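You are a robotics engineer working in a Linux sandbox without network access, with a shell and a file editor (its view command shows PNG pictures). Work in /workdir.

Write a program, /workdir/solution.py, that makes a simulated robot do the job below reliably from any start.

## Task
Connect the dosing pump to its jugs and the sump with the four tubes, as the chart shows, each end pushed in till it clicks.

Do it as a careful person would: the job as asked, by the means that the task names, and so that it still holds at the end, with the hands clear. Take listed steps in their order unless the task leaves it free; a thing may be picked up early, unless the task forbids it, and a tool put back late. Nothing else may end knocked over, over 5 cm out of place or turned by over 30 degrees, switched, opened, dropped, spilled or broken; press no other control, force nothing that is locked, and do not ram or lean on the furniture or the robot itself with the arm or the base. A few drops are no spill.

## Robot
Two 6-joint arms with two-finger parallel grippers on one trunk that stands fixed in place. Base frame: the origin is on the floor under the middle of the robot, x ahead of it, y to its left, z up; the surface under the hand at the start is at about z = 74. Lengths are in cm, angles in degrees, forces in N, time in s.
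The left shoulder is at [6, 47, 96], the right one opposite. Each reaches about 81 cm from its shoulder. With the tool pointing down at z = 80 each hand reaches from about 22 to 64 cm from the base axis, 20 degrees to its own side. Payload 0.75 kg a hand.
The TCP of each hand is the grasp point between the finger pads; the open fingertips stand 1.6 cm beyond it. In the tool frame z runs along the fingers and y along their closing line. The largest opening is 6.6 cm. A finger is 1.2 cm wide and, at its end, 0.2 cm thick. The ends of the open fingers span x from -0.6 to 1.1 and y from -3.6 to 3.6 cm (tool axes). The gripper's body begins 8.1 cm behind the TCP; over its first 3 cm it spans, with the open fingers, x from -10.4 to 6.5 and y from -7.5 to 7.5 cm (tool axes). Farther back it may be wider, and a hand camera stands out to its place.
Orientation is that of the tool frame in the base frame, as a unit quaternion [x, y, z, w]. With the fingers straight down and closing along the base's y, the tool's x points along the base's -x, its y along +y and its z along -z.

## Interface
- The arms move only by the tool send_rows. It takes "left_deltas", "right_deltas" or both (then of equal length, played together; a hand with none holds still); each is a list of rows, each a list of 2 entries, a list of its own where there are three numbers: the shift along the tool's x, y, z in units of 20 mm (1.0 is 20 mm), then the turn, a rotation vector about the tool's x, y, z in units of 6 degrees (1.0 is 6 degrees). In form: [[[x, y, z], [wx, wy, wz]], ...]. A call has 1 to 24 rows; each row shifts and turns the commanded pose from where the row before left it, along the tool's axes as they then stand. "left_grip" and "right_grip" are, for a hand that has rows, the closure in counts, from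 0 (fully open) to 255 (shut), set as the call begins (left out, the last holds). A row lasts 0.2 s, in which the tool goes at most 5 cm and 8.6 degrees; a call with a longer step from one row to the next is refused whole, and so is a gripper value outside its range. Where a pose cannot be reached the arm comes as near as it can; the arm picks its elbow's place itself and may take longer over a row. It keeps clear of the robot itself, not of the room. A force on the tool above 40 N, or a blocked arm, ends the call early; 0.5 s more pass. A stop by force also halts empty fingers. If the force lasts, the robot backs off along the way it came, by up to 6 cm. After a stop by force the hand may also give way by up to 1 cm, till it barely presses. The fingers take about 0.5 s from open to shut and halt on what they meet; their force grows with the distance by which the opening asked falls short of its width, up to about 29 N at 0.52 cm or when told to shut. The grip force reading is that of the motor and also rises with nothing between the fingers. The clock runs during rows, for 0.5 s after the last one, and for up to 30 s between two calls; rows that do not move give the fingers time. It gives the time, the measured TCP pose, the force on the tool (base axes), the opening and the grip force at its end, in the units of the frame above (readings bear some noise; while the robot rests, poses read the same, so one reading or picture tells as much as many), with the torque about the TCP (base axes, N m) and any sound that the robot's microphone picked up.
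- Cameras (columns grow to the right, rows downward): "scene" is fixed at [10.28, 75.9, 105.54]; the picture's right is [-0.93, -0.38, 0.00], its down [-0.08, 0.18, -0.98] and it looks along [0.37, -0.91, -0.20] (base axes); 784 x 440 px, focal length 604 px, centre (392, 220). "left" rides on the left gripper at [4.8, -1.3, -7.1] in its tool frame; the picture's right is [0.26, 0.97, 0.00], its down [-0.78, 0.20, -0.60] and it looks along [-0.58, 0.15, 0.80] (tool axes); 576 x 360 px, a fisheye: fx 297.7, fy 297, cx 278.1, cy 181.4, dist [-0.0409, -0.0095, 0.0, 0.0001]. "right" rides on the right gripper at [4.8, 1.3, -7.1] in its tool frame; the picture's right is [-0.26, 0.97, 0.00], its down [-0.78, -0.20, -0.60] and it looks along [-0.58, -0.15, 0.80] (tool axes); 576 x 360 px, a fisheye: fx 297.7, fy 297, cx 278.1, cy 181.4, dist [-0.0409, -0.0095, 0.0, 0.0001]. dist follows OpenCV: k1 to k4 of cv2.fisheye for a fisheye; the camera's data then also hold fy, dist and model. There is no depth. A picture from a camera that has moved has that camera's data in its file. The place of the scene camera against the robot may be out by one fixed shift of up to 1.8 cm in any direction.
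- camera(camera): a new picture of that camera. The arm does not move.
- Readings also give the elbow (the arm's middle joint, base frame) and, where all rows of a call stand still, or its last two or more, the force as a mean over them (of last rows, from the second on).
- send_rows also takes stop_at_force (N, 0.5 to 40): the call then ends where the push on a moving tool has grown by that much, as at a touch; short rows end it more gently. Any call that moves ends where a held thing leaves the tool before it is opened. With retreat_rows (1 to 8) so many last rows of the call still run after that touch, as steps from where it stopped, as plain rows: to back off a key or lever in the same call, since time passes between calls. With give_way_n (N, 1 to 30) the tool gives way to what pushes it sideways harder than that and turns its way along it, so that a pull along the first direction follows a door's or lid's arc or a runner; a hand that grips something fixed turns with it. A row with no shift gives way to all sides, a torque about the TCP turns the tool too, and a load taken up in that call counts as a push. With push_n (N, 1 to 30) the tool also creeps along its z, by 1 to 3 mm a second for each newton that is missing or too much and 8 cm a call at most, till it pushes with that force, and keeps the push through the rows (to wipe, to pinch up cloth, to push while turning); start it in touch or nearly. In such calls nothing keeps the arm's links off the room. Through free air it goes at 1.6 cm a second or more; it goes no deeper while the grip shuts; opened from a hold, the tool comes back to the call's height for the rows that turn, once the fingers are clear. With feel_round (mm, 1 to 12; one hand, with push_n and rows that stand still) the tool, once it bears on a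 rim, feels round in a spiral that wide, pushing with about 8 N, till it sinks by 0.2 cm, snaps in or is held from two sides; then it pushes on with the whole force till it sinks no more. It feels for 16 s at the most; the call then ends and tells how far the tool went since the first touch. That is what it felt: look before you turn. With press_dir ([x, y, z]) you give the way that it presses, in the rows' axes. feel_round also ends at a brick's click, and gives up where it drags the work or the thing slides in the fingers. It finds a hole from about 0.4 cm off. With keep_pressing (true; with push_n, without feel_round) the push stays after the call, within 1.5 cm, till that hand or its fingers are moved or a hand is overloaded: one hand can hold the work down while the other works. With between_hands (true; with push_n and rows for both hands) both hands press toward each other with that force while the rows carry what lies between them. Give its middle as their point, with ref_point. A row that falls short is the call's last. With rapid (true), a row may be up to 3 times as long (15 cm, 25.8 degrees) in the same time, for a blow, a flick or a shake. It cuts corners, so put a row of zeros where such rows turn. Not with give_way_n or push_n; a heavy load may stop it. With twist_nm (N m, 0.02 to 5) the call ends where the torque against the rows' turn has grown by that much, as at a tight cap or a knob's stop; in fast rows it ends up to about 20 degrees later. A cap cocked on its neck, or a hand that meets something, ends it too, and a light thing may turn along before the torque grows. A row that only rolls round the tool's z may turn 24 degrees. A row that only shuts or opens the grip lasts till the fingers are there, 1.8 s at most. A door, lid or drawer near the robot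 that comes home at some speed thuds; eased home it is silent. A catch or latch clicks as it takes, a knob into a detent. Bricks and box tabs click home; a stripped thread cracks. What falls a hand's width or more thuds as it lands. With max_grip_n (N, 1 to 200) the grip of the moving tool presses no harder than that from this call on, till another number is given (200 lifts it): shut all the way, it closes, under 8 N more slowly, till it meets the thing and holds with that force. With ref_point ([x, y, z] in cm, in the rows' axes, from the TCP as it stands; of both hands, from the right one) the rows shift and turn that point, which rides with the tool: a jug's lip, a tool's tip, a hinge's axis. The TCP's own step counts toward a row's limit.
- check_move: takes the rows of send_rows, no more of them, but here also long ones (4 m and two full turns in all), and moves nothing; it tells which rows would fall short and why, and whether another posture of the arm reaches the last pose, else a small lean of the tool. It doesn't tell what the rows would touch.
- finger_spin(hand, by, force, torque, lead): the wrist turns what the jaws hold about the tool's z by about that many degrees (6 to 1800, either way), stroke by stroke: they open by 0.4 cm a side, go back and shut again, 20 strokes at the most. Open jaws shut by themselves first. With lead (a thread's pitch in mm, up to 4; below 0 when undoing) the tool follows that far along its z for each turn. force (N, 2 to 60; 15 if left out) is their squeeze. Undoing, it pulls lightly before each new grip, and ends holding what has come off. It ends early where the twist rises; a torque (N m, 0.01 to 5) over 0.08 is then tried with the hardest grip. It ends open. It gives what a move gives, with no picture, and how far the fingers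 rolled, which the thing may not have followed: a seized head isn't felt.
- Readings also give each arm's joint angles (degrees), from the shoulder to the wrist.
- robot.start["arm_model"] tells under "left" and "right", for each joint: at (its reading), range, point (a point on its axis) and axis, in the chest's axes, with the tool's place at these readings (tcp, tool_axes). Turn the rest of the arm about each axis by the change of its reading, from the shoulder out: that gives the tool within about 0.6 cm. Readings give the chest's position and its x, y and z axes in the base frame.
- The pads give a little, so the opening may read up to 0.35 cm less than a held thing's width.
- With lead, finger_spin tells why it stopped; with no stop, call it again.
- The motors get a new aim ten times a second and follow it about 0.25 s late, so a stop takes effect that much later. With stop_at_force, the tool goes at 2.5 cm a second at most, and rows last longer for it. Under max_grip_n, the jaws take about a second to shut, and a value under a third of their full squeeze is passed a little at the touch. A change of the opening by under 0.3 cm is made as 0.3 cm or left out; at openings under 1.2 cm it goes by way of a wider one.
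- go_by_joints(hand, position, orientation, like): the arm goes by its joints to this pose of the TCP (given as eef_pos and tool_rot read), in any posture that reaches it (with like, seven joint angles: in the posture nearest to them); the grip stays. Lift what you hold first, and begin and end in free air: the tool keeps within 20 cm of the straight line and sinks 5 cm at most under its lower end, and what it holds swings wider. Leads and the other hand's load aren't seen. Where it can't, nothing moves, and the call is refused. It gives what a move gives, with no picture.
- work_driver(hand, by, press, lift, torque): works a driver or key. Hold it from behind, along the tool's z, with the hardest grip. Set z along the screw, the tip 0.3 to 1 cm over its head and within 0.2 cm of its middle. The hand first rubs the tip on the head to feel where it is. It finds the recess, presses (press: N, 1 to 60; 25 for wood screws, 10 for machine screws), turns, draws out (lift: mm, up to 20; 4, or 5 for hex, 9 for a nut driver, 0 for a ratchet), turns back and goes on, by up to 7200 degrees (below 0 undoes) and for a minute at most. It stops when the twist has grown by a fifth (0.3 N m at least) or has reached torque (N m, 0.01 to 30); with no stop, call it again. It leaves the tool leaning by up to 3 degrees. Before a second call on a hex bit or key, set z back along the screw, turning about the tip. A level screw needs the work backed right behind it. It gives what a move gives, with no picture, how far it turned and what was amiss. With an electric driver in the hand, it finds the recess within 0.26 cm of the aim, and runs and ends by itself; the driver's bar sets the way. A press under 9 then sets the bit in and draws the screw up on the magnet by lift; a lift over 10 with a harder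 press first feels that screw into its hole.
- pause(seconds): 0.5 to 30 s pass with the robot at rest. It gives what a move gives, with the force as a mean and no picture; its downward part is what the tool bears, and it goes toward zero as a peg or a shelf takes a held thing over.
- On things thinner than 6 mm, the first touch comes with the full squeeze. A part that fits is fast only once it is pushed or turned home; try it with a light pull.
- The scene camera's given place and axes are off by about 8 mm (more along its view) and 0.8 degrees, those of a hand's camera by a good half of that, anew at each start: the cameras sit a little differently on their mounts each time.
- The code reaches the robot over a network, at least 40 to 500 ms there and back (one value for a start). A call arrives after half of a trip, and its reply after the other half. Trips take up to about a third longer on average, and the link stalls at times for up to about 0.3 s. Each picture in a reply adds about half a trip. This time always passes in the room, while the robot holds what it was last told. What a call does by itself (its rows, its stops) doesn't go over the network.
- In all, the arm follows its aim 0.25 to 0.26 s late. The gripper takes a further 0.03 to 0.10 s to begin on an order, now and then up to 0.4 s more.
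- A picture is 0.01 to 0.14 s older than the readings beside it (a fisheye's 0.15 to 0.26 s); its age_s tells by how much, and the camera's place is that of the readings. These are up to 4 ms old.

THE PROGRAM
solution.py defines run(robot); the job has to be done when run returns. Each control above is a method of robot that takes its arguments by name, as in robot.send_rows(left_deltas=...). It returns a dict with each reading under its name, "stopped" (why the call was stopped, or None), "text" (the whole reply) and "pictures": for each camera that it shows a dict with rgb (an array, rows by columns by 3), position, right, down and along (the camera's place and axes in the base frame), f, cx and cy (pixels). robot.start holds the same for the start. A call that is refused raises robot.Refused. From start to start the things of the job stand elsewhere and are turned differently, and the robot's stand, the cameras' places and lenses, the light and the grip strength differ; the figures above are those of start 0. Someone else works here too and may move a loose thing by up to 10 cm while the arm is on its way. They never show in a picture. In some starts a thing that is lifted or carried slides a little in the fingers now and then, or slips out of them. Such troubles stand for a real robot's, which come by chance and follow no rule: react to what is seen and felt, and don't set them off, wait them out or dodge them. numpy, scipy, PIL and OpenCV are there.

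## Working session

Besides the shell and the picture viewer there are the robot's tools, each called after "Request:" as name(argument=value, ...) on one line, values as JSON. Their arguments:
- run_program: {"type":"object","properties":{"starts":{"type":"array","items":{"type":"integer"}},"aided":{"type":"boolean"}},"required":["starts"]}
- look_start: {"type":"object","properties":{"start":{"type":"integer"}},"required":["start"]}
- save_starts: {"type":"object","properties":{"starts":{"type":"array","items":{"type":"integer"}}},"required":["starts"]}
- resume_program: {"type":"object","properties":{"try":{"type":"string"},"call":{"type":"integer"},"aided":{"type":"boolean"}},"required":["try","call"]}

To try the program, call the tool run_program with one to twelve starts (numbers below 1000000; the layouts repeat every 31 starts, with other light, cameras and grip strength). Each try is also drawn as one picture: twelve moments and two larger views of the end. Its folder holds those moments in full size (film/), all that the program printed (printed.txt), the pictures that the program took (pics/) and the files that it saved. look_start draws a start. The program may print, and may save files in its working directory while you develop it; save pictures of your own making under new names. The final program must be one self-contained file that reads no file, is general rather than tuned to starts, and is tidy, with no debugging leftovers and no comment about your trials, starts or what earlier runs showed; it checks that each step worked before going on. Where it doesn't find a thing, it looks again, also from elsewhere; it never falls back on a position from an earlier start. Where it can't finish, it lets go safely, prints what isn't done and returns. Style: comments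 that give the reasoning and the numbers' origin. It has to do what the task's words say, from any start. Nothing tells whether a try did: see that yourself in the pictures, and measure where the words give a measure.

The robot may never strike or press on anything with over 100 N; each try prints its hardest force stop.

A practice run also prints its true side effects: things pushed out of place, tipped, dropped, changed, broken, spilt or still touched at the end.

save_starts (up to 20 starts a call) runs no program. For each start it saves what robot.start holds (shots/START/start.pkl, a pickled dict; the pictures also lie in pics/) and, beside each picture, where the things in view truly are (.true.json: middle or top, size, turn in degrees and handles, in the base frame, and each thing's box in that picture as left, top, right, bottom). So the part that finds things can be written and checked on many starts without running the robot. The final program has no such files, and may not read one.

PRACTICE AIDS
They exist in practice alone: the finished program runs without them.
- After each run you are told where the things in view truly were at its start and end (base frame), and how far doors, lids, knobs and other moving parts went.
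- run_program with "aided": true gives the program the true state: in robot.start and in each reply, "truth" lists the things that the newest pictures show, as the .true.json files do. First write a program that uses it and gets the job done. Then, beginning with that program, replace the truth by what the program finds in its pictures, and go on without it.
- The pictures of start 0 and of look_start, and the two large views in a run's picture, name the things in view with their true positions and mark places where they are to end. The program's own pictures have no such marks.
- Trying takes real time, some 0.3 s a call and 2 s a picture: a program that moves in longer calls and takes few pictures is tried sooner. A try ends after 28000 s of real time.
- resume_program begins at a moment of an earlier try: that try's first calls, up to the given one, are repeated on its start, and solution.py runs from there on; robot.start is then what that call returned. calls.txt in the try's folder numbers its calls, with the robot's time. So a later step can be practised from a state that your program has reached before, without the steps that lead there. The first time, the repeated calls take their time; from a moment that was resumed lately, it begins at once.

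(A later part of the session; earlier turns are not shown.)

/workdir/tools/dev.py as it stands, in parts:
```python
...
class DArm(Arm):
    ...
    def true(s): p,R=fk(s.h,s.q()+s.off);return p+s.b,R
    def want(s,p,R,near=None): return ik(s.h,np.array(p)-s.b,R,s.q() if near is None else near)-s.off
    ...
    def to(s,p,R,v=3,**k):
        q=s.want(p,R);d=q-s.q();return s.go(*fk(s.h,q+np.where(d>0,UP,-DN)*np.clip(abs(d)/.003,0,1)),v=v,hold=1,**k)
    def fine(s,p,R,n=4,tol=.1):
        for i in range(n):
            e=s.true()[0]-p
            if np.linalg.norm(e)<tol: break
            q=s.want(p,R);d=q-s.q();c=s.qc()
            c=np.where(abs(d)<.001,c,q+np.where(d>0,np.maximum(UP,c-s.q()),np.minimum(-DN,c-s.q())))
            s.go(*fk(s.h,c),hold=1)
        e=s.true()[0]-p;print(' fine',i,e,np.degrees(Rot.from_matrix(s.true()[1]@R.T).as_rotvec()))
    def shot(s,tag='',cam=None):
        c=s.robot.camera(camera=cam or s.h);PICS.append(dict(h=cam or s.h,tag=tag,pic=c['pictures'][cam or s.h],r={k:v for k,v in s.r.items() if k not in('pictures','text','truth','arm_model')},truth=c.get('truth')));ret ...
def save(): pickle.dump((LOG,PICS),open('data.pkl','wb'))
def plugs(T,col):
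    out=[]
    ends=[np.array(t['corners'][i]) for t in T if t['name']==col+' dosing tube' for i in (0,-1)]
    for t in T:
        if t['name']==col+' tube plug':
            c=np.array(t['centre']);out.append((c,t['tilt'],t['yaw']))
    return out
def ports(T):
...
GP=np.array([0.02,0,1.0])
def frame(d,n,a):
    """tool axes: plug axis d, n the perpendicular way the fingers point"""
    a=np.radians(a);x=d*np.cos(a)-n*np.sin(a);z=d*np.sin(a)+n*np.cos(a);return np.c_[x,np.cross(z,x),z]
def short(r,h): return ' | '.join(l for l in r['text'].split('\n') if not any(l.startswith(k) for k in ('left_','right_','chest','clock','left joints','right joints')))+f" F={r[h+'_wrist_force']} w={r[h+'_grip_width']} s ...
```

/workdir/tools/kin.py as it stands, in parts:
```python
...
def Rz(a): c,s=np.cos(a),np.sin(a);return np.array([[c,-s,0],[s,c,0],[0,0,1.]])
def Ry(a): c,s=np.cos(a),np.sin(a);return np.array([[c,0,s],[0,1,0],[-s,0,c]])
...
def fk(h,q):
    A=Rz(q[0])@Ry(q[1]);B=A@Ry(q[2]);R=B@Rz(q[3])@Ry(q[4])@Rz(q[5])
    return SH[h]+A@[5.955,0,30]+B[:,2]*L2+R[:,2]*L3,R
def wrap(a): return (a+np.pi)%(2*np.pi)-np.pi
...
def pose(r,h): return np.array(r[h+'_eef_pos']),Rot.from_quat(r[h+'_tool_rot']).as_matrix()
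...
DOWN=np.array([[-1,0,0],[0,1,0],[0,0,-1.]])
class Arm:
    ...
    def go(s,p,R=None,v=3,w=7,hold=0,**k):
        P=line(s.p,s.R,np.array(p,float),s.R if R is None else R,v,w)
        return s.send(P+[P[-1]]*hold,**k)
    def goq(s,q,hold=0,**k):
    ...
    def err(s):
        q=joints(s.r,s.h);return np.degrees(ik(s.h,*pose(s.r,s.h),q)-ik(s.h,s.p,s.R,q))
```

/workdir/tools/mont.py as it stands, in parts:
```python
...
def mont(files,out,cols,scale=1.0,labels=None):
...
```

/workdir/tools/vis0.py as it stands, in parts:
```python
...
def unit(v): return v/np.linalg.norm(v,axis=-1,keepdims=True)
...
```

Request:
run_program(starts=[0], aided=true)

```text
start 0: the program ran to its end; ended at 53 s after 39 calls; force stops 0; side effects: none; picture: runs/008_start0/film.png
truly, at the start (base frame, cm): red dosing tube middle [35.8, 4.9, 74.3]; red tube plug middle [29.0, -4.7, 74.8], turned -19.0 degrees; red tube plug middle [33.3, -6.3, 74.8], turned 158.0 degrees; blue dosing tube middle [30.5, 20.3, 74.4]; blue tube plug middle [28.7, 8.7, 74.8], turned -179.0 degrees; blue tube plug middle [33.3, 8.9, 74.8], turned 6.0 degrees; red dosing tube middle [28.1, -34.3, 74.4]; red tube plug middle [26.5, -22.7, 74.8], turned -2.0 degrees; red tube plug middle [31.1, -23.0, 74.8], turned 175.0 degrees; blue dosing tube middle [38.5, -32.1, 74.4]; blue tube plug middle [37.3, -20.5, 74.8], turned 173.0 degrees; blue tube plug middle [41.9, -20.9, 74.8], turned -2.0 degrees; nano sump middle [50.9, -29.0, 79.3], turned -88.0 degrees; twin dosing pump middle [52.0, -5.0, 78.0], turned -85.0 degrees; buffer jug middle [50.6, 12.3, 79.9], turned -107.0 degrees; calcium jug middle [50.6, 24.3, 79.9], turned -91.0 degrees
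truly, at the end (base frame, cm): red dosing tube middle [59.4, 19.7, 80.7]; red tube plug middle [48.5, 18.6, 74.9], turned 106.0 degrees; red tube plug middle [49.0, 23.9, 85.5], turned 74.0 degrees; blue dosing tube middle [30.5, 20.3, 74.4]; blue tube plug middle [28.7, 8.7, 74.8], turned -179.0 degrees; blue tube plug middle [33.3, 8.9, 74.8], turned 3.0 degrees; red dosing tube middle [28.1, -34.3, 74.4]; red tube plug middle [26.5, -22.7, 74.8], turned -2.0 degrees; red tube plug middle [31.1, -23.0, 74.8], turned 175.0 degrees; blue dosing tube middle [38.5, -32.1, 74.4]; blue tube plug middle [37.3, -20.5, 74.8], turned 173.0 degrees; blue tube plug middle [41.9, -20.9, 74.8], turned -2.0 degrees; calcium jug middle [50.6, 24.3, 79.9], turned -91.0 degrees; buffer jug middle [50.6, 12.3, 79.9], turned -107.0 degrees; nano sump middle [50.9, -29.0, 79.3], turned -88.0 degrees; twin dosing pump middle [52.0, -5.0, 78.0], turned -85.0 degrees
ay([33.2, -6.1, 86.3]), 90, -33.0), (array([ 26.5, -22.7,  74.8]), 90, -2.0), (array([ 31.1, -23. ,  74.8]), 90, 175.0)]
[-33.3   14.33 131.51 -40.93 -24.63  21.76] [ -33.3    14.33  131.51  139.07   22.87 -158.24]
[(array([40.7, 15.4, 75.5]), 46, 123.0), (array([42.8, 16.5, 92.4]), 1, 163.0), (array([ 26.5, -22.7,  74.8]), 90, -2.0), (array([ 31.1, -23. ,  74.8]), 90, 175.0)]
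[(array([47.8, 18.7, 75.5]), 47, 95.0), (array([47.5, 24.4, 89.3]), 2, 163.0), (array([ 26.5, -22.7,  74.8]), 90, -2.0), (array([ 31.1, -23. ,  74.8]), 90, 175.0)]
 fine 3 [-0.02 -0.11 -0.07] [-0.2   0.17  0.48]
[47.6  24.35 84.5 ] [(array([47.9, 18.7, 75.4]), 50, 95.0), (array([47.7, 24.4, 87.1]), 1, 164.0), (array([ 26.5, -22.7,  74.8]), 90, -2.0), (array([ 31.1, -23. ,  74.8]), 90, 175.0)]
[ -33.64   13.29  131.17  135.74   21.94 -155.52]
the left tool went since the first touch: [0.76, -0.24, -0.64] F=[-5.6, 2.2, 13.2] w=1.39 stop=None 48.9
[ 0.95 -0.46 -0.56] [-0.94 -3.16 -0.93]
[47.6  24.35 84.5 ] [(array([48.4, 18.6, 75.1]), 65, 110.0), (array([48.7, 24. , 86.2]), 36, 155.0), (array([ 26.5, -22.7,  74.8]), 90, -2.0), (array([ 31.1, -23. ,  74.8]), 90, 175.0)]
clock: 48.9
left_eef_pos: [47.64, 26.12, 86.29]
left_tool_rot: [0.077, 0.877, -0.084, 0.467]
left_wrist_force: [-5.6, 2.2, 13.2]
left_mean force: [2.02, 1.12, 9.93]
left_moment: [0.02, -0.16, -0.02]
left_grip_width: 1.39
left_finger_force: 29.1
left_joint angles: [32.9, 17.5, 0.0, 130.9, -146.9, 27.7, 165.1]
left_elbow: [18.3, 39.0, 122.8]
right_eef_pos: [29.88, -39.95, 107.92]
right_tool_rot: [0.001, 1.0, 0.005, 0.001]
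right_wrist_force: [1.4, 0.8, 0.1]
right_mean force: [1.17, 0.69, 0.23]
right_moment: [0.01, -0.01, -0.02]
right_grip_width: 6.6
right_finger_force: 0.1
right_joint angles: [16.0, -20.9, 0.0, 107.5, 0.6, 93.1, 16.0]
right_elbow: [1.11, -48.39, 126.18]
left joints allow a turn about the tool's z of: [340.0, -10.0]
the left tool went since the first touch: [0.76, -0.24, -0.64]
chest position: [0.01, -0.01, 96.0]
chest axes: [[1.0, 0.0, 0.0003], [0.0, 1.0, 0.0001], [-0.0003, -0.0001, 1.0]]
 F=[-1.6, 0.3, 8.6] w=2.69 stop=None [ 0.95 -0.17 -1.05]
[47.6  24.35 84.5 ] [(array([48.5, 18.6, 74.9]), 83, 106.0), (array([49. , 23.8, 85.5]), 83, 74.0), (array([ 26.5, -22.7,  74.8]), 90, -2.0), (array([ 31.1, -23. ,  74.8]), 90, 175.0)]
[47.6  24.35 84.5 ] [(array([48.5, 18.6, 74.9]), 83, 106.0), (array([49. , 23.9, 85.5]), 83, 74.0), (array([ 26.5, -22.7,  74.8]), 90, -2.0), (array([ 31.1, -23. ,  74.8]), 90, 175.0)]
```

```bash
cd /workdir; head -12 runs/008_start0/printed.txt | cut -c1-200; cat > tools/show.py <<'E'
import pickle,sys,cv2
sys.path.insert(0,'/workdir/tools');from mont import mont
L,D=pickle.load(open(f'/workdir/runs/{sys.argv[1]}/data.pkl','rb'))
I=eval(sys.argv[2]) if len(sys.argv)>2 else range(len(D))
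mont([cv2.resize(D[i]['pic']['rgb'][...,::-1],(576,360)) if D[i]['h']=='scene' else D[i]['pic']['rgb'][...,::-1] for i in I],'/workdir/v/a.png',int(sys.argv[3]) if len(sys.argv)>3 else 3,float(sys.argv[4]) if len(sys.argv)>4 else 1,[f"{i} {D[i]['tag']}" for i in I])
E
python3 tools/show.py 008_start0 "[1,2,3,4,5,6,7,8,9,10,12,13]"
```

```text
[ -51.4    44.59   71.5   -42.65   51.05 -101.87]
 fine 3 [0.15 0.   0.08] [-0.33  0.11  0.37]
 fine 3 [ 0.07 -0.06  0.2 ] [-0.03 -0.38 -0.64]
 F=[1.3, -1.1, -0.4] w=1.39 stop=None
[(array([29. , -4.7, 74.8]), 90, -21.0), (array([33.3, -6.4, 74.8]), 90, 86.0), (array([ 26.5, -22.7,  74.8]), 90, -2.0), (array([ 31.1, -23. ,  74.8]), 90, 175.0)]
[(array([28.4, -4.6, 74.8]), 88, 153.0), (array([33.2, -6.1, 86.3]), 90, -33.0), (array([ 26.5, -22.7,  74.8]), 90, -2.0), (array([ 31.1, -23. ,  74.8]), 90, 175.0)]
[-33.3   14.33 131.51 -40.93 -24.63  21.76] [ -33.3    14.33  131.51  139.07   22.87 -158.24]
[(array([40.7, 15.4, 75.5]), 46, 123.0), (array([42.8, 16.5, 92.4]), 1, 163.0), (array([ 26.5, -22.7,  74.8]), 90, -2.0), (array([ 31.1, -23. ,  74.8]), 90, 175.0)]
[(array([47.8, 18.7, 75.5]), 47, 95.0), (array([47.5, 24.4, 89.3]), 2, 163.0), (array([ 26.5, -22.7,  74.8]), 90, -2.0), (array([ 31.1, -23. ,  74.8]), 90, 175.0)]
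 fine 3 [-0.02 -0.11 -0.07] [-0.2   0.17  0.48]
[47.6  24.35 84.5 ] [(array([47.9, 18.7, 75.4]), 50, 95.0), (array([47.7, 24.4, 87.1]), 1, 164.0), (array([ 26.5, -22.7,  74.8]), 90, -2.0), (array([ 31.1, -23. ,  74.8]), 90, 175.0)]
[ -33.64   13.29  131.17  135.74   21.94 -155.52]
```

View /workdir/v/a.png

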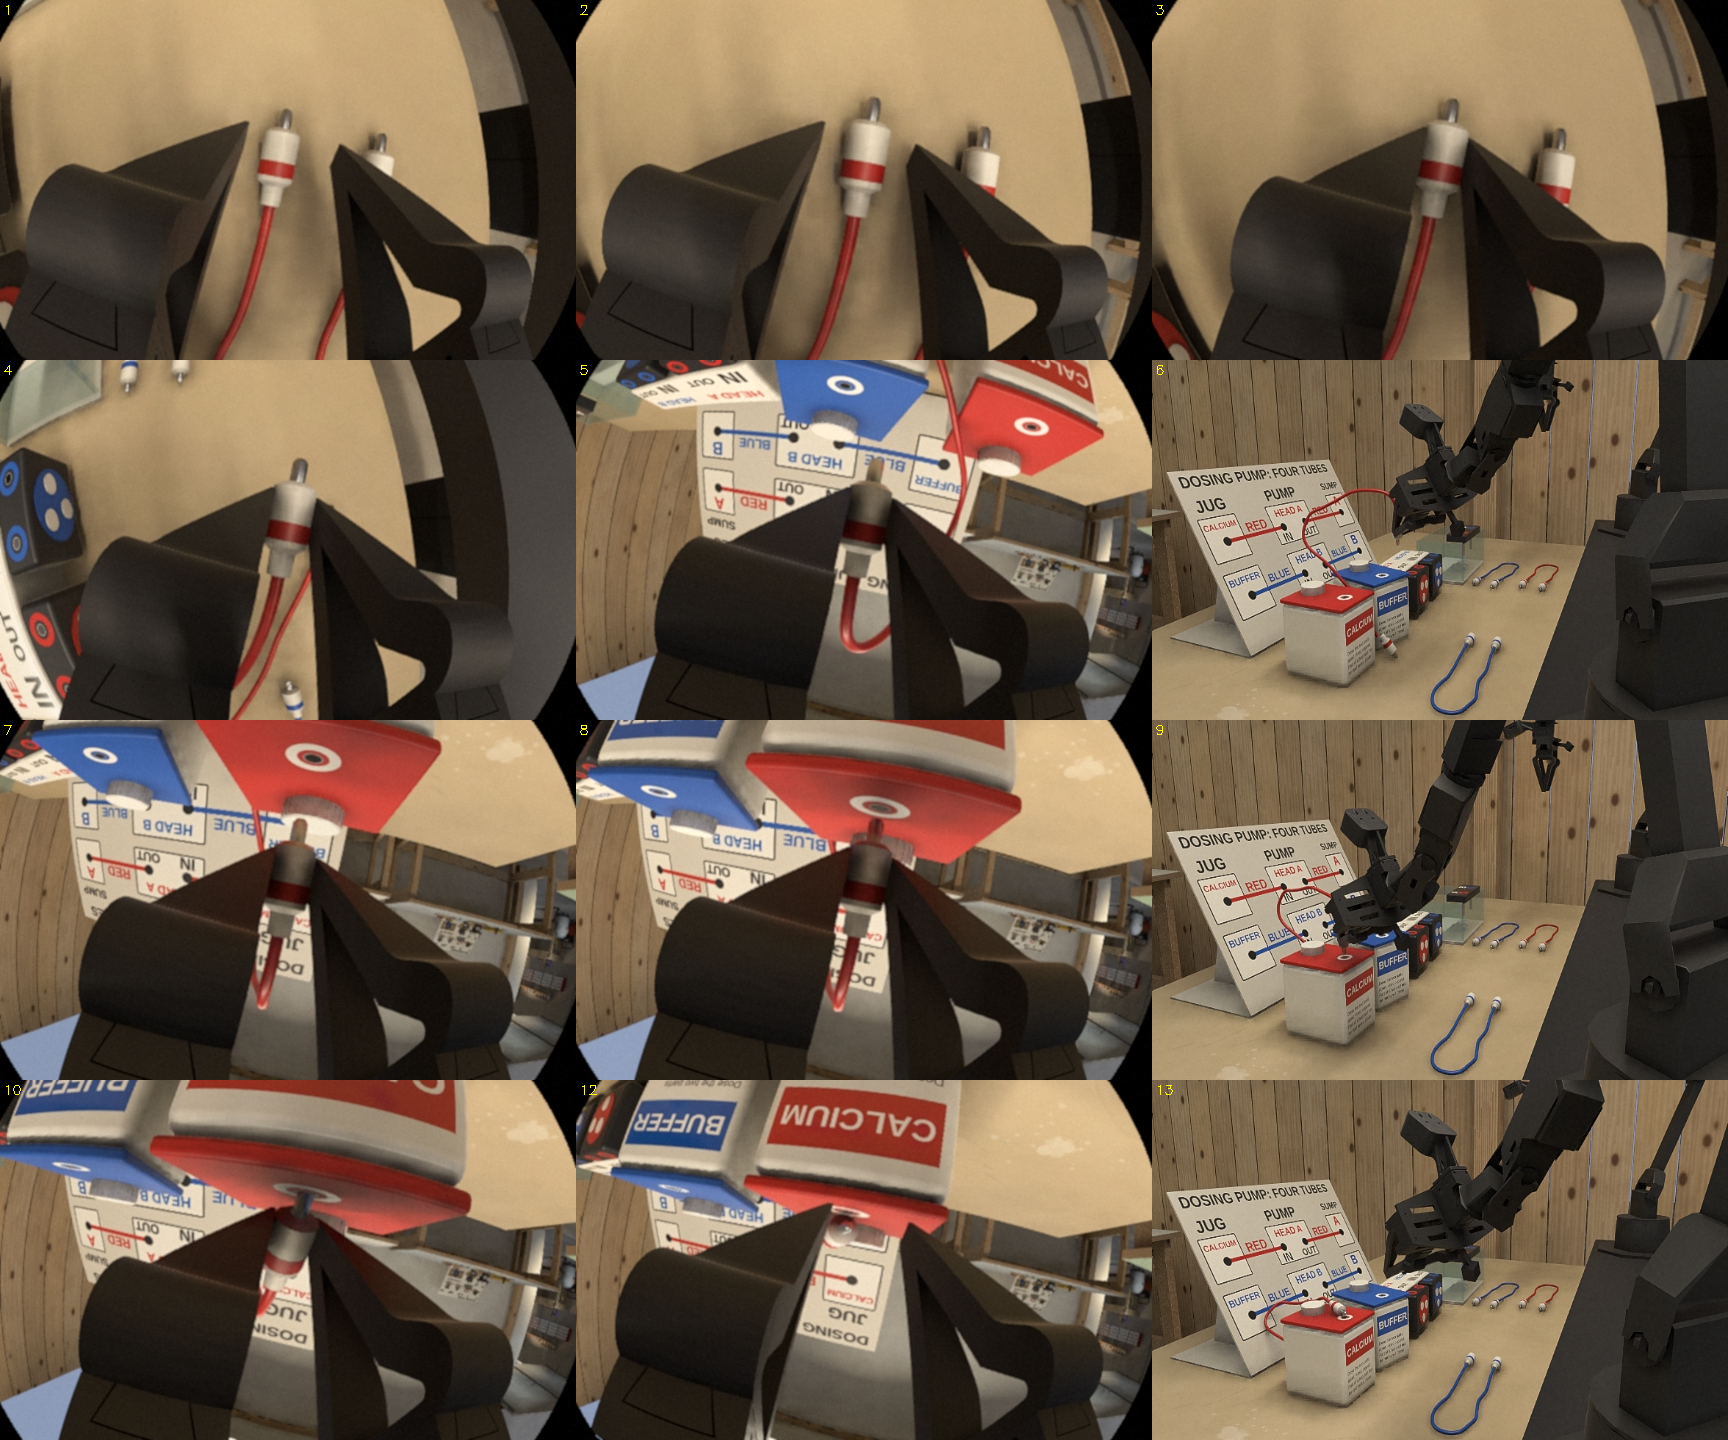

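```bash
cd /workdir; cat >> tools/kin.py <<'E'
def jac(h,q):
    p,R=fk(h,q);J=np.zeros((6,6))
    for i in range(6):
        p2,R2=fk(h,q+np.eye(6)[i]*1e-5);J[:3,i]=(p2-p)/1e-5/100;J[3:,i]=Rot.from_matrix(R2@R.T).as_rotvec()/1e-5
    return J
E
cat > tools/t6.py <<'E'
import pickle,sys,re
sys.path.insert(0,'/workdir/tools');from kin import *
E=[];T=[]
for s in [0,1]:
    h='left';n=0
    for l in open(f'runs/005_start{s}/printed.txt'):
        if l.startswith('fk'): n+=1;h='left' if n==1 else 'right';continue
        g=[np.array(x.replace(',',' ').split(),float) for x in re.findall(r'\[([^\]]*)\]',l)]
        if l[0]=='[': q=np.radians(g[0]);continue
        if l[0]=='p': continue
        q=q+np.radians(float(l.split()[0]))*np.array([1,1,-1,1,1,1])
        E.append(np.radians(g[0]));T.append(jac(h,q).T@np.r_[g[1],g[2]])
E=np.array(E);T=np.array(T)
for i in range(6):
    k,b=np.polyfit(E[:,i],T[:,i],1);print(i,k,b,np.corrcoef(E[:,i],T[:,i])[0,1],T[:,i].std(),np.degrees(E[:,i].std()))
E
python3 tools/t6.py
cat > solution.py <<'E'
import sys,pickle;sys.path.insert(0,'/workdir/tools')
from dev import *
def run(robot):
    L,R=DArm(robot,'left',0),DArm(robot,'right',0)
    T=robot.start['truth'];P=ports(T)
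    R.go([25,-35,100],Rz(np.pi/2)@Ry(-.6)@DOWN,grip=0)
    A=L;a=35
    c=np.array([29,-4.7,74.75]);d=unit(c-[29.7,-2.9,74.75]);gp=c-.15*d;dn=np.array([0,0,-1.])
    Rp=frame(d,dn,a);p=gp-Rp@GP
    q=A.want(p+[0,0,8],Rp,np.radians([-60,30,60,0,60,-150]));print(np.degrees(q))
    A.goq(q,grip=130)
    A.to(p+[0,0,2.5],Rp);A.fine(p+[0,0,2.5],Rp)
    A.to(p+[0,0,.2],Rp,v=1);A.fine(p,Rp)
    r=A.go(A.p,grip=255,hold=3)
    def rep(tag):
        A.r=robot.pause(seconds=1)
        T=A.shot(tag,'scene');print(tag,[(c,t) for c,t,y in plugs(T,'red') if c[1]>-20],[t['corners'] for t in T if t['name']=='red dosing tube'][0])
    A.to(p+[0,0,12],Rp);rep('lift12')
    A.to(p+[0,10,30],Rp);rep('lift30')
    n=Rz(-1.57)@[1,0,0];Ri=frame(dn,n,a)
    A.to([33,12,108],Ri);rep('vert')
    A.to([33,12,96],Ri);rep('vert96')
    A.to([33,16,88],Ri);rep('vert88')
    port=P['cal'];n=Rz(-1.3)@[1,0,0];Ri=frame(dn,n,a);pi=port+[0,0,2.25]-Ri@GP
    A.to(pi+[-8,0,2],Ri);rep('near')
    A.to(pi+[0,0,1.5],Ri,v=2);rep('over')
    A.to(pi+[0,0,.5],Ri,v=2);A.fine(pi+[0,0,.5],Ri);A.shot();print(np.degrees(A.q()))
    for k in range(16):
        A.go(A.p+[0,0,-.25],hold=1);print(k,A.true()[0]-pi,np.degrees(Rot.from_matrix(A.true()[1]@Ri.T).as_rotvec()),A.err(),short(A.r,'left'))
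        if k%4==3: print(port,[(c,t) for c,t,y in plugs(A.shot(),'red') if c[2]>80])
        if 'click' in A.r['text']: break
    A.p,A.R=pose(A.r,'left')
    A.r=robot.go_by_joints(hand='left',position=list(A.p),orientation=A.r['left_tool_rot']);print(short(A.r,'left'))
    r=A.go(A.p,grip=150,hold=3);rep('open')
    A.go(A.p-n*5+[0,0,2]);A.shot()
    A.go(A.p-n*8+[0,0,6]);rep('end')
    save()
E
```

```text
0 62.97583050454967 -0.0203296874900423 0.2879062419669108 1.0018266039084234 0.2624172439405524
1 47.54236093877462 0.13856548315707426 0.7928049465716572 0.6587660518290372 0.6294184212987796
2 151.6252218833228 0.10819685682842173 0.8748959905568158 1.457977236130742 0.48201255727615727
3 17.81723706049505 0.009827710434146115 0.37332963356159554 0.35979358425641167 0.4319447033547215
4 -80.42854200387971 0.18430321907963448 -0.32922625398445093 1.004651805535039 0.23562559599416044
5 9.141783717948394 0.0016950213782722693 0.5373256452754068 0.10309269653082877 0.3471819662155413
```

Request:
run_program(starts=[0], aided=true)

```text
start 0: the program ran to its end; ended at 72 s after 66 calls; force stops 0; side effects: none; picture: runs/009_start0/film.png
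truly, at the start (base frame, cm): red dosing tube middle [35.8, 4.9, 74.3]; red tube plug middle [29.0, -4.7, 74.8], turned -19.0 degrees; red tube plug middle [33.3, -6.3, 74.8], turned 158.0 degrees; blue dosing tube middle [30.5, 20.3, 74.4]; blue tube plug middle [28.7, 8.7, 74.8], turned -179.0 degrees; blue tube plug middle [33.3, 8.9, 74.8], turned 6.0 degrees; red dosing tube middle [28.1, -34.3, 74.4]; red tube plug middle [26.5, -22.7, 74.8], turned -2.0 degrees; red tube plug middle [31.1, -23.0, 74.8], turned 175.0 degrees; blue dosing tube middle [38.5, -32.1, 74.4]; blue tube plug middle [37.3, -20.5, 74.8], turned 173.0 degrees; blue tube plug middle [41.9, -20.9, 74.8], turned -2.0 degrees; nano sump middle [50.9, -29.0, 79.3], turned -88.0 degrees; twin dosing pump middle [52.0, -5.0, 78.0], turned -85.0 degrees; buffer jug middle [50.6, 12.3, 79.9], turned -107.0 degrees; calcium jug middle [50.6, 24.3, 79.9], turned -91.0 degrees
truly, at the end (base frame, cm): red dosing tube middle [51.1, 10.7, 81.9]; red tube plug middle [47.5, 22.4, 85.4], turned 162.0 degrees; red tube plug middle [39.2, 8.4, 75.1], turned -125.0 degrees; blue dosing tube middle [30.5, 20.3, 74.4]; blue tube plug middle [28.7, 8.7, 74.8], turned -178.0 degrees; blue tube plug middle [33.3, 8.9, 74.8], turned 3.0 degrees; red dosing tube middle [28.1, -34.3, 74.4]; red tube plug middle [26.5, -22.7, 74.8], turned -2.0 degrees; red tube plug middle [31.1, -23.0, 74.8], turned 175.0 degrees; blue dosing tube middle [38.5, -32.1, 74.4]; blue tube plug middle [37.3, -20.5, 74.8], turned 173.0 degrees; blue tube plug middle [41.9, -20.9, 74.8], turned -2.0 degrees; calcium jug middle [50.7, 24.3, 79.9], turned -92.0 degrees; buffer jug middle [50.6, 12.3, 79.9], turned -107.0 degrees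; nano sump middle [50.9, -29.0, 79.3], turned -88.0 degrees; tubing chart middle [73.5, 5.6, 87.3], turned -91.0 degrees
13  0.47  0.1 ]
[ -7.7   22.41 115.52 -83.16  48.58 122.46]
0 [ 0.07 -0.03  0.46] [-0.22  0.4   0.27] [-0.55  0.88  0.32 -0.54  0.83 -0.31]  F=[-1.6, 1.5, -3.1] w=1.39 stop=None
1 [ 0.17 -0.06  0.55] [-0.34 -0.19  0.19] [-0.54  0.49  0.22 -0.56  0.83 -0.16]  F=[-2.5, 0.4, 0.2] w=1.39 stop=None
2 [ 0.29 -0.08  0.63] [-0.5  -0.7   0.22] [-0.5   0.16  0.25 -0.84  0.9   0.11]  F=[-2.4, -0.2, 1.7] w=1.39 stop=None
3 [ 0.34 -0.1   0.52] [-0.52 -0.85  0.17] [-0.51  0.07  0.07 -0.55  0.89 -0.11]  F=[-2.5, 0.4, 1.8] w=1.39 stop=None
[47.6  24.35 84.5 ] [(array([47.7, 24.3, 86.9]), 1)]
4 [ 0.38 -0.03  0.32] [-0.45 -0.94  0.13] [-0.41  0.   -0.03 -0.26  0.89 -0.24]  F=[-2.4, 0.4, 2.1] w=1.39 stop=None
5 [ 0.41 -0.05  0.2 ] [-0.57 -1.09  0.17] [-0.43 -0.11  0.02 -0.55  0.88 -0.12]  F=[-3.4, 0.6, 5.0] w=1.39 stop=None
6 [ 0.4  -0.05  0.18] [-0.94 -1.25 -0.07] [-0.25 -0.24 -0.06 -0.47  1.4  -0.01]  F=[-5.2, 2.1, 8.1] w=1.39 stop=None
7 [ 0.39 -0.03  0.15] [-1.09 -1.31 -0.2 ] [-0.15 -0.49 -0.15 -0.16  1.66 -0.29]  F=[-7.1, 4.2, 10.3] w=1.39 stop=None
[47.6  24.35 84.5 ] [(array([47.8, 24.4, 86.6]), 1)]
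8 [ 0.42 -0.03  0.11] [-1.35 -1.36 -0.1 ] [-0.12 -0.75 -0.12 -0.28  1.85 -0.37]  F=[-9.5, 4.6, 13.9] w=1.39 stop=None
9 [ 0.45 -0.09  0.13] [-1.72 -1.41 -0.01] [-0.13 -0.96 -0.09 -0.49  2.03 -0.57]  F=[-11.1, 6.1, 15.1] w=1.39 stop=None
10 [ 0.48 -0.35  0.03] [-2.17 -1.52  0.07] [-0.38 -1.02 -0.12 -1.12  2.03 -0.41]  F=[-8.9, 2.6, 16.4] w=1.39 stop=None
11 [ 0.53 -0.54 -0.06] [-2.43 -1.78 -0.04] [-0.58 -1.04 -0.24 -1.34  2.15 -0.27]  F=[-9.4, 1.7, 14.9] w=1.39 stop=None
[47.6  24.35 84.5 ] [(array([47.9, 23.9, 86.6]), 13)]
12 [ 0.49 -0.74 -0.43] [-2.32 -1.72 -0.21] [-0.87 -0.88 -0.36 -1.37  1.98 -0.31]  F=[-7.3, 1.1, 14.1] w=1.33 stop=None
13 [ 0.52 -0.76 -0.47] [-2.37 -1.91 -0.2 ] [-0.91 -1.19 -0.33 -1.29  1.94 -0.46]  F=[-9.0, 2.0, 16.3] w=1.33 stop=None
14 [ 0.52 -0.81 -0.54] [-2.57 -2.07 -0.35] [-0.93 -1.33 -0.35 -1.34  2.12 -0.41]  F=[-8.8, 2.4, 16.5] w=1.31 stop=None
15 [ 0.56 -0.95 -0.62] [-2.72 -2.2  -0.29] [-1.06 -1.47 -0.41 -1.46  2.1  -0.54]  F=[-7.9, 0.4, 17.9] w=1.31 stop=None
[47.6  24.35 84.5 ] [(array([47.9, 23.4, 86.2]), 32)]
 F=[-0.8, 0.4, 7.7] w=1.31 stop=None
open [(array([47.5, 22.4, 85.4]), 89), (array([39.2,  8.4, 75.1]), 70)] [[58.2, 8.7, 84.2], [47.0, 20.6, 85.4], [41.0, 8.4, 75.7], [56.9, 6.2, 81.9]]
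end [(array([47.5, 22.4, 85.4]), 89), (array([39.2,  8.4, 75.1]), 70)] [[58.2, 8.7, 84.2], [47.0, 20.6, 85.4], [41.0, 8.4, 75.7], [56.9, 6.2, 81.9]]
```

```bash
cd /workdir; sed 's/array//g' runs/009_start0/printed.txt | cut -c1-260;python3 tools/show.py 009_start0 "range(len(D))" 3
```

```text
[-54.44  37.39  85.39 -46.13  43.6  -99.71]
 fine 0 [-0.04 -0.08  0.02] [-0.19 -0.09 -0.24]
 fine 3 [-0.07  0.08 -0.04] [ 0.13  0.06 -0.39]
lift12 [(([29. , -4.5, 86.8]), 90), (([33.6, -7.3, 74.9]), 84)] [[36.6, 11.3, 76.4], [33.9, 12.2, 78.5], [29.7, -2.8, 86.8], [34.0, -5.5, 75.1]]
lift30 [(([ 28.5,   6.1, 104.2]), 90), (([38.9, 16. , 76. ]), 21)] [[38.3, 16.3, 77.7], [30.1, 23.0, 91.7], [28.9, 22.0, 94.4], [29.2, 7.8, 104.2]]
vert [(([ 32.6,  11.8, 107.7]), 1), (([37.8,  3.7, 79.4]), 6)] [[40.3, 10.4, 96.7], [40.0, 11.1, 99.7], [32.6, 11.8, 109.6], [37.9, 3.9, 81.2]]
vert96 [(([32.7, 11.4, 95. ]), 1), (([36.4,  1.9, 76. ]), 20)] [[46.7, 7.3, 92.7], [32.8, 11.4, 96.9], [37.1, 2.0, 77.7], [46.3, 4.7, 90.4]]
vert88 [(([32.6, 15.2, 87.3]), 1), (([33.9,  0.8, 75.4]), 53)] [[47.3, 9.2, 85.0], [46.4, 12.8, 86.5], [32.6, 15.2, 89.2], [35.1, 1.7, 76.5]]
near [(([38.9, 24.3, 88.5]), 1), (([34.2,  3.1, 75.5]), 49)] [[48.5, 14.5, 87.2], [38.9, 24.3, 90.4], [35.2, 4.1, 76.7], [47.5, 10.3, 85.7]]
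over [(([47.2, 24.2, 87.9]), 1), (([36.1,  6.4, 75.4]), 49)] [[53.5, 12.3, 87.3], [47.2, 24.2, 90.4], [37.4, 6.9, 76.7], [51.1, 8.2, 85.7]]
 fine 3 [ 0.   -0.01 -0.11] [-0.13  0.47  0.1 ]
[ -7.7   22.41 115.52 -83.16  48.58 122.46]
0 [ 0.07 -0.03  0.46] [-0.22  0.4   0.27] [-0.55  0.88  0.32 -0.54  0.83 -0.31]  F=[-1.6, 1.5, -3.1] w=1.39 stop=None
1 [ 0.17 -0.06  0.55] [-0.34 -0.19  0.19] [-0.54  0.49  0.22 -0.56  0.83 -0.16]  F=[-2.5, 0.4, 0.2] w=1.39 stop=None
2 [ 0.29 -0.08  0.63] [-0.5  -0.7   0.22] [-0.5   0.16  0.25 -0.84  0.9   0.11]  F=[-2.4, -0.2, 1.7] w=1.39 stop=None
3 [ 0.34 -0.1   0.52] [-0.52 -0.85  0.17] [-0.51  0.07  0.07 -0.55  0.89 -0.11]  F=[-2.5, 0.4, 1.8] w=1.39 stop=None
[47.6  24.35 84.5 ] [(([47.7, 24.3, 86.9]), 1)]
4 [ 0.38 -0.03  0.32] [-0.45 -0.94  0.13] [-0.41  0.   -0.03 -0.26  0.89 -0.24]  F=[-2.4, 0.4, 2.1] w=1.39 stop=None
5 [ 0.41 -0.05  0.2 ] [-0.57 -1.09  0.17] [-0.43 -0.11  0.02 -0.55  0.88 -0.12]  F=[-3.4, 0.6, 5.0] w=1.39 stop=None
6 [ 0.4  -0.05  0.18] [-0.94 -1.25 -0.07] [-0.25 -0.24 -0.06 -0.47  1.4  -0.01]  F=[-5.2, 2.1, 8.1] w=1.39 stop=None
7 [ 0.39 -0.03  0.15] [-1.09 -1.31 -0.2 ] [-0.15 -0.49 -0.15 -0.16  1.66 -0.29]  F=[-7.1, 4.2, 10.3] w=1.39 stop=None
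[47.6  24.35 84.5 ] [(([47.8, 24.4, 86.6]), 1)]
8 [ 0.42 -0.03  0.11] [-1.35 -1.36 -0.1 ] [-0.12 -0.75 -0.12 -0.28  1.85 -0.37]  F=[-9.5, 4.6, 13.9] w=1.39 stop=None
9 [ 0.45 -0.09  0.13] [-1.72 -1.41 -0.01] [-0.13 -0.96 -0.09 -0.49  2.03 -0.57]  F=[-11.1, 6.1, 15.1] w=1.39 stop=None
10 [ 0.48 -0.35  0.03] [-2.17 -1.52  0.07] [-0.38 -1.02 -0.12 -1.12  2.03 -0.41]  F=[-8.9, 2.6, 16.4] w=1.39 stop=None
11 [ 0.53 -0.54 -0.06] [-2.43 -1.78 -0.04] [-0.58 -1.04 -0.24 -1.34  2.15 -0.27]  F=[-9.4, 1.7, 14.9] w=1.39 stop=None
[47.6  24.35 84.5 ] [(([47.9, 23.9, 86.6]), 13)]
12 [ 0.49 -0.74 -0.43] [-2.32 -1.72 -0.21] [-0.87 -0.88 -0.36 -1.37  1.98 -0.31]  F=[-7.3, 1.1, 14.1] w=1.33 stop=None
13 [ 0.52 -0.76 -0.47] [-2.37 -1.91 -0.2 ] [-0.91 -1.19 -0.33 -1.29  1.94 -0.46]  F=[-9.0, 2.0, 16.3] w=1.33 stop=None
14 [ 0.52 -0.81 -0.54] [-2.57 -2.07 -0.35] [-0.93 -1.33 -0.35 -1.34  2.12 -0.41]  F=[-8.8, 2.4, 16.5] w=1.31 stop=None
15 [ 0.56 -0.95 -0.62] [-2.72 -2.2  -0.29] [-1.06 -1.47 -0.41 -1.46  2.1  -0.54]  F=[-7.9, 0.4, 17.9] w=1.31 stop=None
[47.6  24.35 84.5 ] [(([47.9, 23.4, 86.2]), 32)]
 F=[-0.8, 0.4, 7.7] w=1.31 stop=None
open [(([47.5, 22.4, 85.4]), 89), (([39.2,  8.4, 75.1]), 70)] [[58.2, 8.7, 84.2], [47.0, 20.6, 85.4], [41.0, 8.4, 75.7], [56.9, 6.2, 81.9]]
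end [(([47.5, 22.4, 85.4]), 89), (([39.2,  8.4, 75.1]), 70)] [[58.2, 8.7, 84.2], [47.0, 20.6, 85.4], [41.0, 8.4, 75.7], [56.9, 6.2, 81.9]]
```

View /workdir/v/a.png

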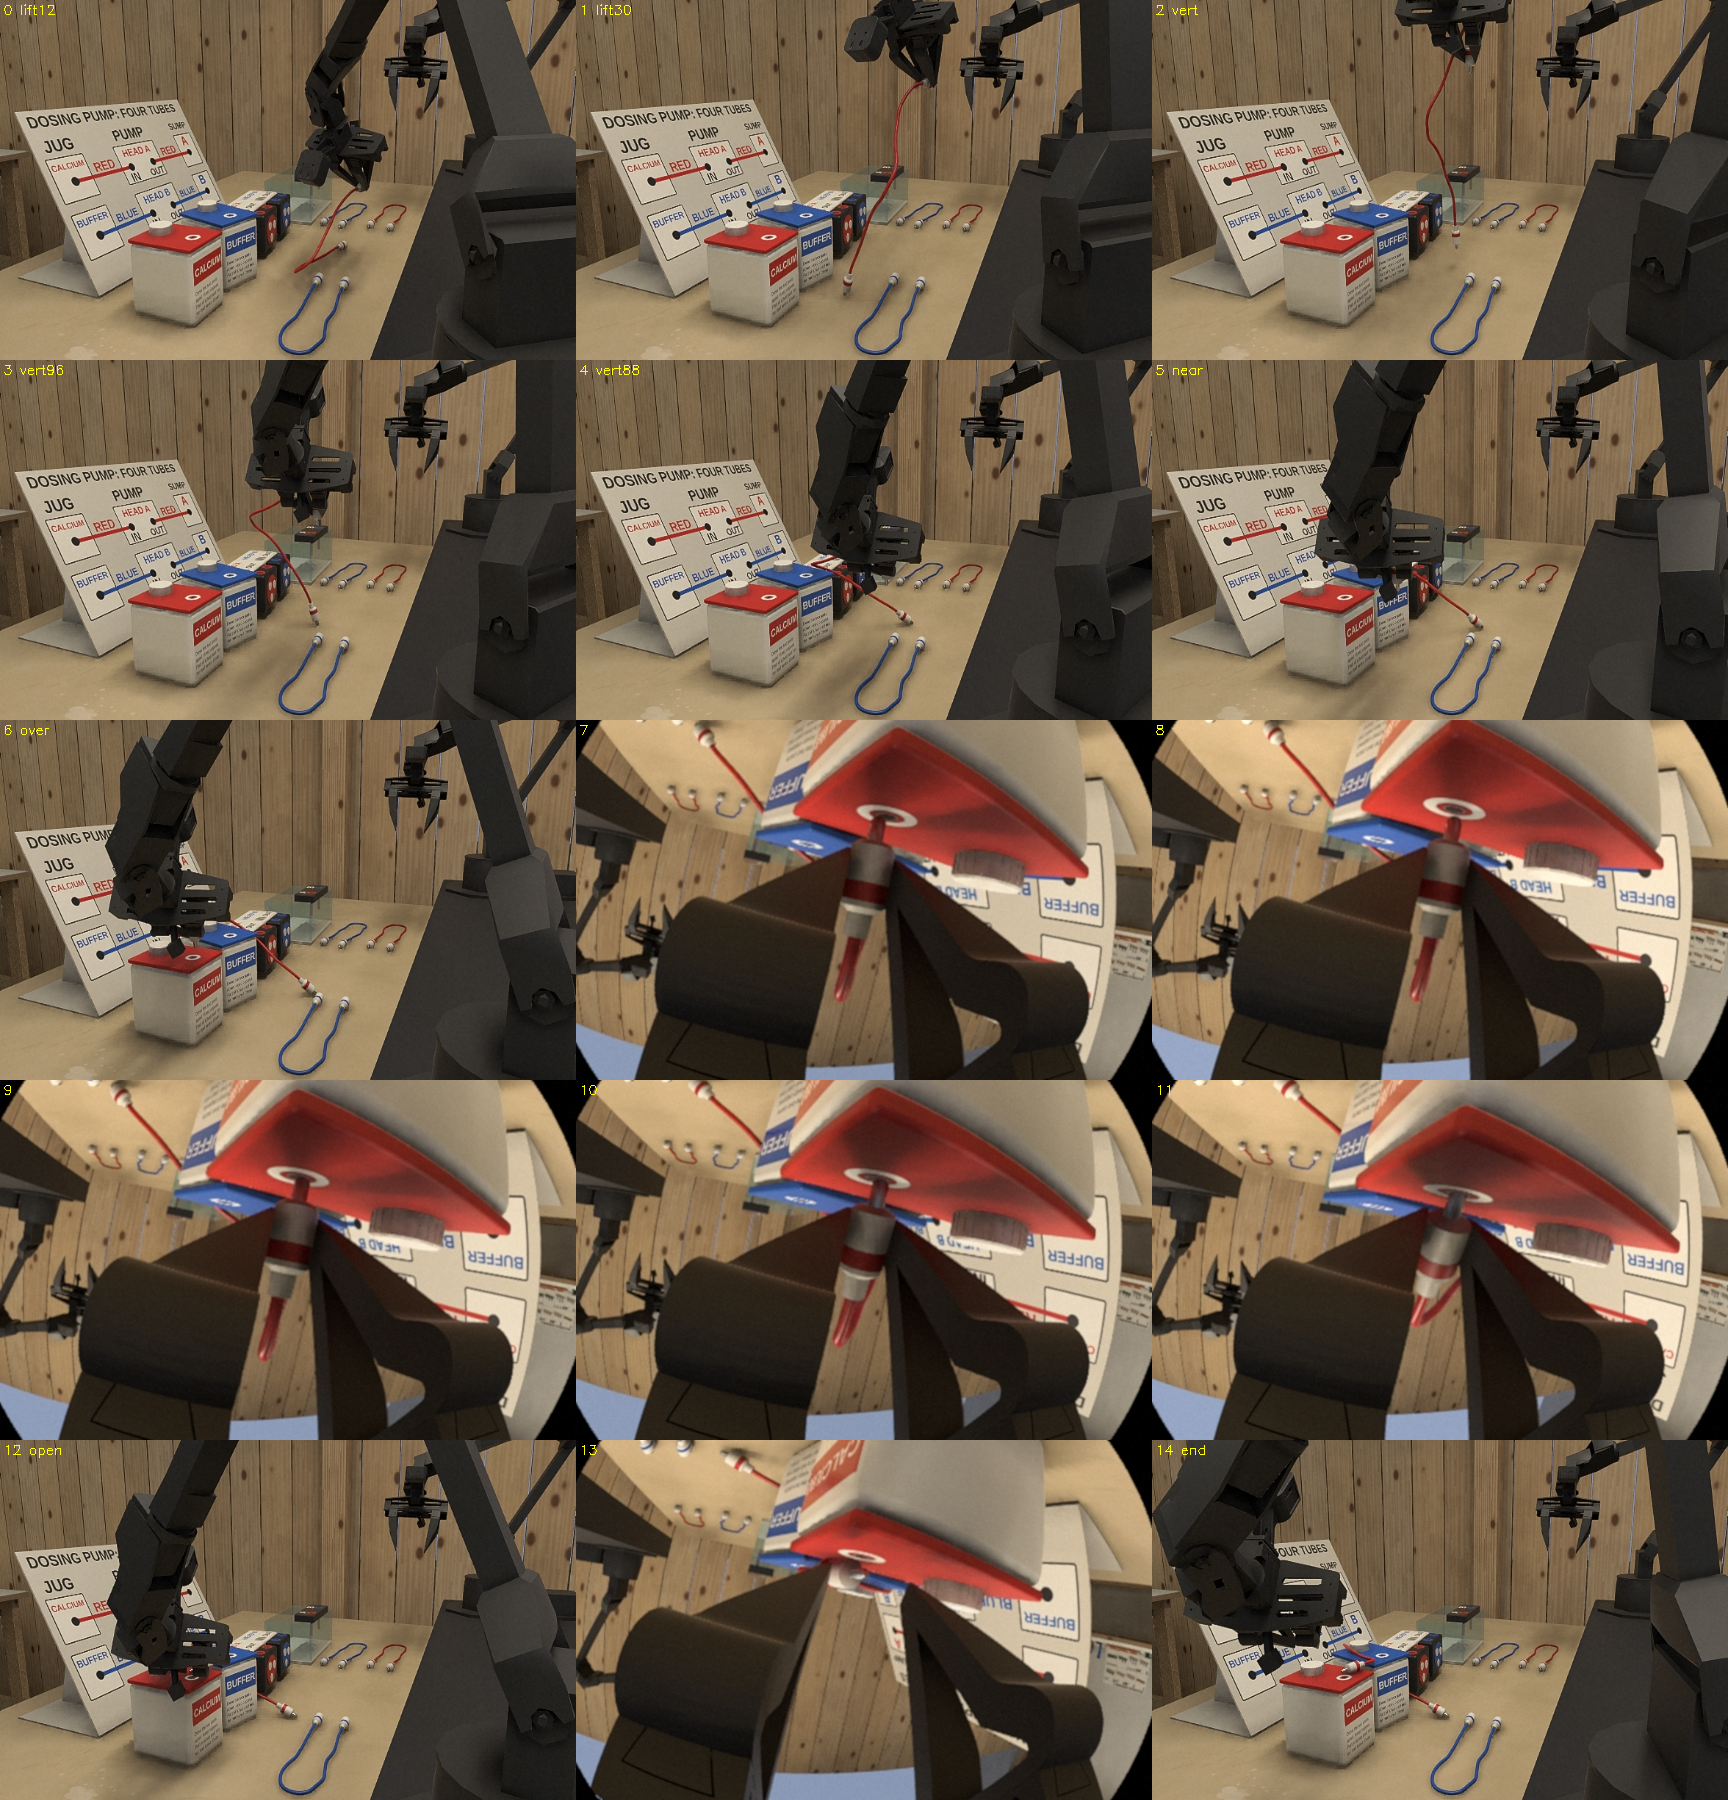

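```bash
cd /workdir; cat > tools/t6.py <<'E'
import pickle,sys,re
sys.path.insert(0,'/workdir/tools');from kin import *
L=pickle.load(open('runs/009_start0/data.pkl','rb'))[0]
L=[l for l in L if l[0]=='left'][:-3]+[l for l in pickle.load(open('runs/008_start0/data.pkl','rb'))[0] if l[0]=='left'][:-3]
A=[];Y=[]
for h,qc,q,F,M,k,st in L:
    J=jac(h,q);e=wrap(q-qc)
    A.append((J,e));Y.append(np.r_[F,M])
Y=np.array(Y)
T=np.array([J.T@y for (J,e),y in zip(A,Y)]);E=np.array([e for J,e in A])
for i in range(6):
    k,b=np.polyfit(E[:,i],T[:,i],1);print(i,k,b,np.corrcoef(E[:,i],T[:,i])[0,1])
from scipy.optimize import least_squares
def f(x):
    r=[]
    for (J,e),y in zip(A,Y):
        tau=x[:6]*e+x[6:12];Js=J*np.r_[1,1,1,[x[13]]*3][:,None]
        w=np.linalg.solve(Js@Js.T+x[12]**2*np.eye(6),Js@tau)*np.r_[1,1,1,[x[13]]*3]
        r.append((w-y)/np.r_[[.7]*3,[.04]*3])
    return np.ravel(r)
s=least_squares(f,np.r_[50,200,200,10,30,10,np.zeros(6),.02,.1]);print(s.x.round(3).tolist(),s.fun.reshape(-1,6).std(0))
print(np.c_[np.degrees(E),T,Y][15:34])
E
python3 tools/t6.py
```

```text
0 48.265199557888565 -0.004512229197608827 0.4336832808336472
1 147.36613148772003 -1.1722949215668463 0.8394410210341371
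2 117.21249165427523 0.06745683624747431 0.755997734156032
3 10.061802172296685 0.016855624361103824 0.2986686778045242
4 58.69221897762273 -0.1955927560007181 0.706693304394375
5 5.594458421522561 -0.008625700026496133 0.492945795546235
[-13.615, 32.786, 9.633, -1.603, 11.802, 7.502, -0.194, -1.096, -0.643, 1.541, 0.125, -1.643, -0.0, 0.0] [4.98 4.29 7.45 2.05 2.33 1.64]
[[ -0.25   0.06  -0.4   -0.57   1.06   0.11  -0.16  -1.16  -1.24  -0.37   0.21   0.03   1.8   -1.     2.4    0.02   0.05  -0.12]
 [ -0.39   1.24   0.54  -0.75   0.64   0.17  -0.17   1.96   1.6    0.62  -0.21   0.09  -1.4    0.5   -4.3   -0.07  -0.07  -0.09]
 [ -0.45   0.98   0.48  -0.74   0.32   0.05  -0.03   1.86   0.73   0.18  -0.61  -0.1    1.5   -1.1   -4.3    0.06   0.06   0.12]
 [ -0.52  -0.12  -0.29  -0.74   0.69   0.69  -0.24  -1.8   -1.12  -0.3    0.44   0.06   0.    -0.4    4.1    0.1    0.01  -0.07]
 [ -0.49   1.29   0.41  -0.66   0.86   0.27  -0.28   1.92   1.25   0.49  -0.33   0.05  -0.3   -0.4   -4.3    0.01  -0.02  -0.05]
 [ -0.52   0.9    0.32  -0.49   0.83  -0.28   0.24   1.63   1.57   0.53  -0.18  -0.08  -1.6    1.5   -3.1   -0.05   0.12  -0.06]
 [ -0.52   0.54   0.24  -0.56   0.85  -0.08  -0.41   0.17   0.85   0.28   0.37  -0.03  -2.5    0.4    0.2   -0.03   0.07  -0.06]
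 [ -0.5    0.19   0.18  -0.71   0.86   0.07  -0.65  -0.47   0.42   0.14   0.55  -0.04  -2.4   -0.2    1.7    0.03   0.11  -0.07]
 [ -0.5    0.07   0.06  -0.58   0.88  -0.06  -0.42  -0.54   0.41   0.13   0.53  -0.03  -2.5    0.4    1.8   -0.02   0.08  -0.07]
 [ -0.4    0.    -0.01  -0.35   0.9   -0.15  -0.38  -0.69   0.28   0.1    0.52  -0.02  -2.4    0.4    2.1    0.     0.06  -0.05]
 [ -0.41  -0.13  -0.01  -0.45   0.91  -0.12  -0.44  -1.84  -0.1   -0.05   0.8   -0.07  -3.4    0.6    5.     0.12   0.12   0.01]
 [ -0.27  -0.28  -0.07  -0.43   1.39  -0.04  -0.2   -3.03  -0.25  -0.08   1.19  -0.08  -5.2    2.1    8.1    0.14   0.16  -0.02]
 [ -0.17  -0.54  -0.09  -0.19   1.64  -0.25   0.31  -3.76  -0.06  -0.04   1.43  -0.15  -7.1    4.2   10.3    0.14   0.24  -0.01]
 [ -0.11  -0.75  -0.09  -0.26   1.8   -0.41  -0.04  -5.13  -0.19  -0.08   2.07  -0.15  -9.5    4.6   13.9    0.17   0.28  -0.04]
 [ -0.11  -0.99  -0.09  -0.44   2.01  -0.58   0.31  -5.52   0.08  -0.05   2.23  -0.21 -11.1    6.1   15.1    0.13   0.3    0.01]
 [ -0.39  -1.01  -0.11  -1.07   2.07  -0.42  -0.71  -6.42  -1.23  -0.62   2.61  -0.22  -8.9    2.6   16.4   -0.03   0.23   0.05]
 [ -0.58  -1.06  -0.24  -1.35   2.14  -0.27  -1.26  -5.74  -0.71  -0.38   2.64  -0.18  -9.4    1.7   14.9   -0.02   0.21   0.  ]
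 [ -0.88  -0.87  -0.35  -1.33   1.96  -0.31  -1.07  -5.63  -1.26  -0.58   2.39  -0.14  -7.3    1.1   14.1   -0.07   0.13   0.02]
 [ -0.9   -1.16  -0.34  -1.26   1.95  -0.45  -0.99  -6.39  -1.17  -0.52   2.59  -0.17  -9.     2.    16.3    0.09   0.19   0.08]]
```

```bash
cd /workdir; cat > solution.py <<'E'
import sys,pickle;sys.path.insert(0,'/workdir/tools')
from dev import *
def run(robot):
    L,R=DArm(robot,'left',0),DArm(robot,'right',0)
    R.go([30,-40,108],DOWN)
    A=L;dn=np.array([0,0,-1.]);rng=np.random.default_rng(0)
    A.go([36,30,95],DOWN,grip=255)
    for az in [-1.2,.3]:
        Ri=frame(dn,Rz(az)@[1,0,0],48);p=np.array([37,33,75.4])
        A.to(p+[0,0,12],Ri);A.to(p+[0,0,1],Ri);A.shot();A.to(p,Ri,v=.5);A.shot()
        q0=A.qc();J=jac('left',q0);K=np.array([48,200,180,12,60,10.])
        for F in [(0,0,-8),(0,0,-16),(0,0,-24),(8,0,-24),(-8,0,-24),(0,8,-24),(0,-8,-24),(0,0,-24),(0,0,-12),(0,0,0)]:
            A.go(*fk('left',q0+J[:3].T@F/K),v=.5,hold=3);A.shot(F)
            print(F,A.err(),A.true()[0]-p,A.r['left_mean force'],A.r['left_moment'])
        A.to(p+[0,0,12],Ri)
    save()
E
```

```text
(no output)
```

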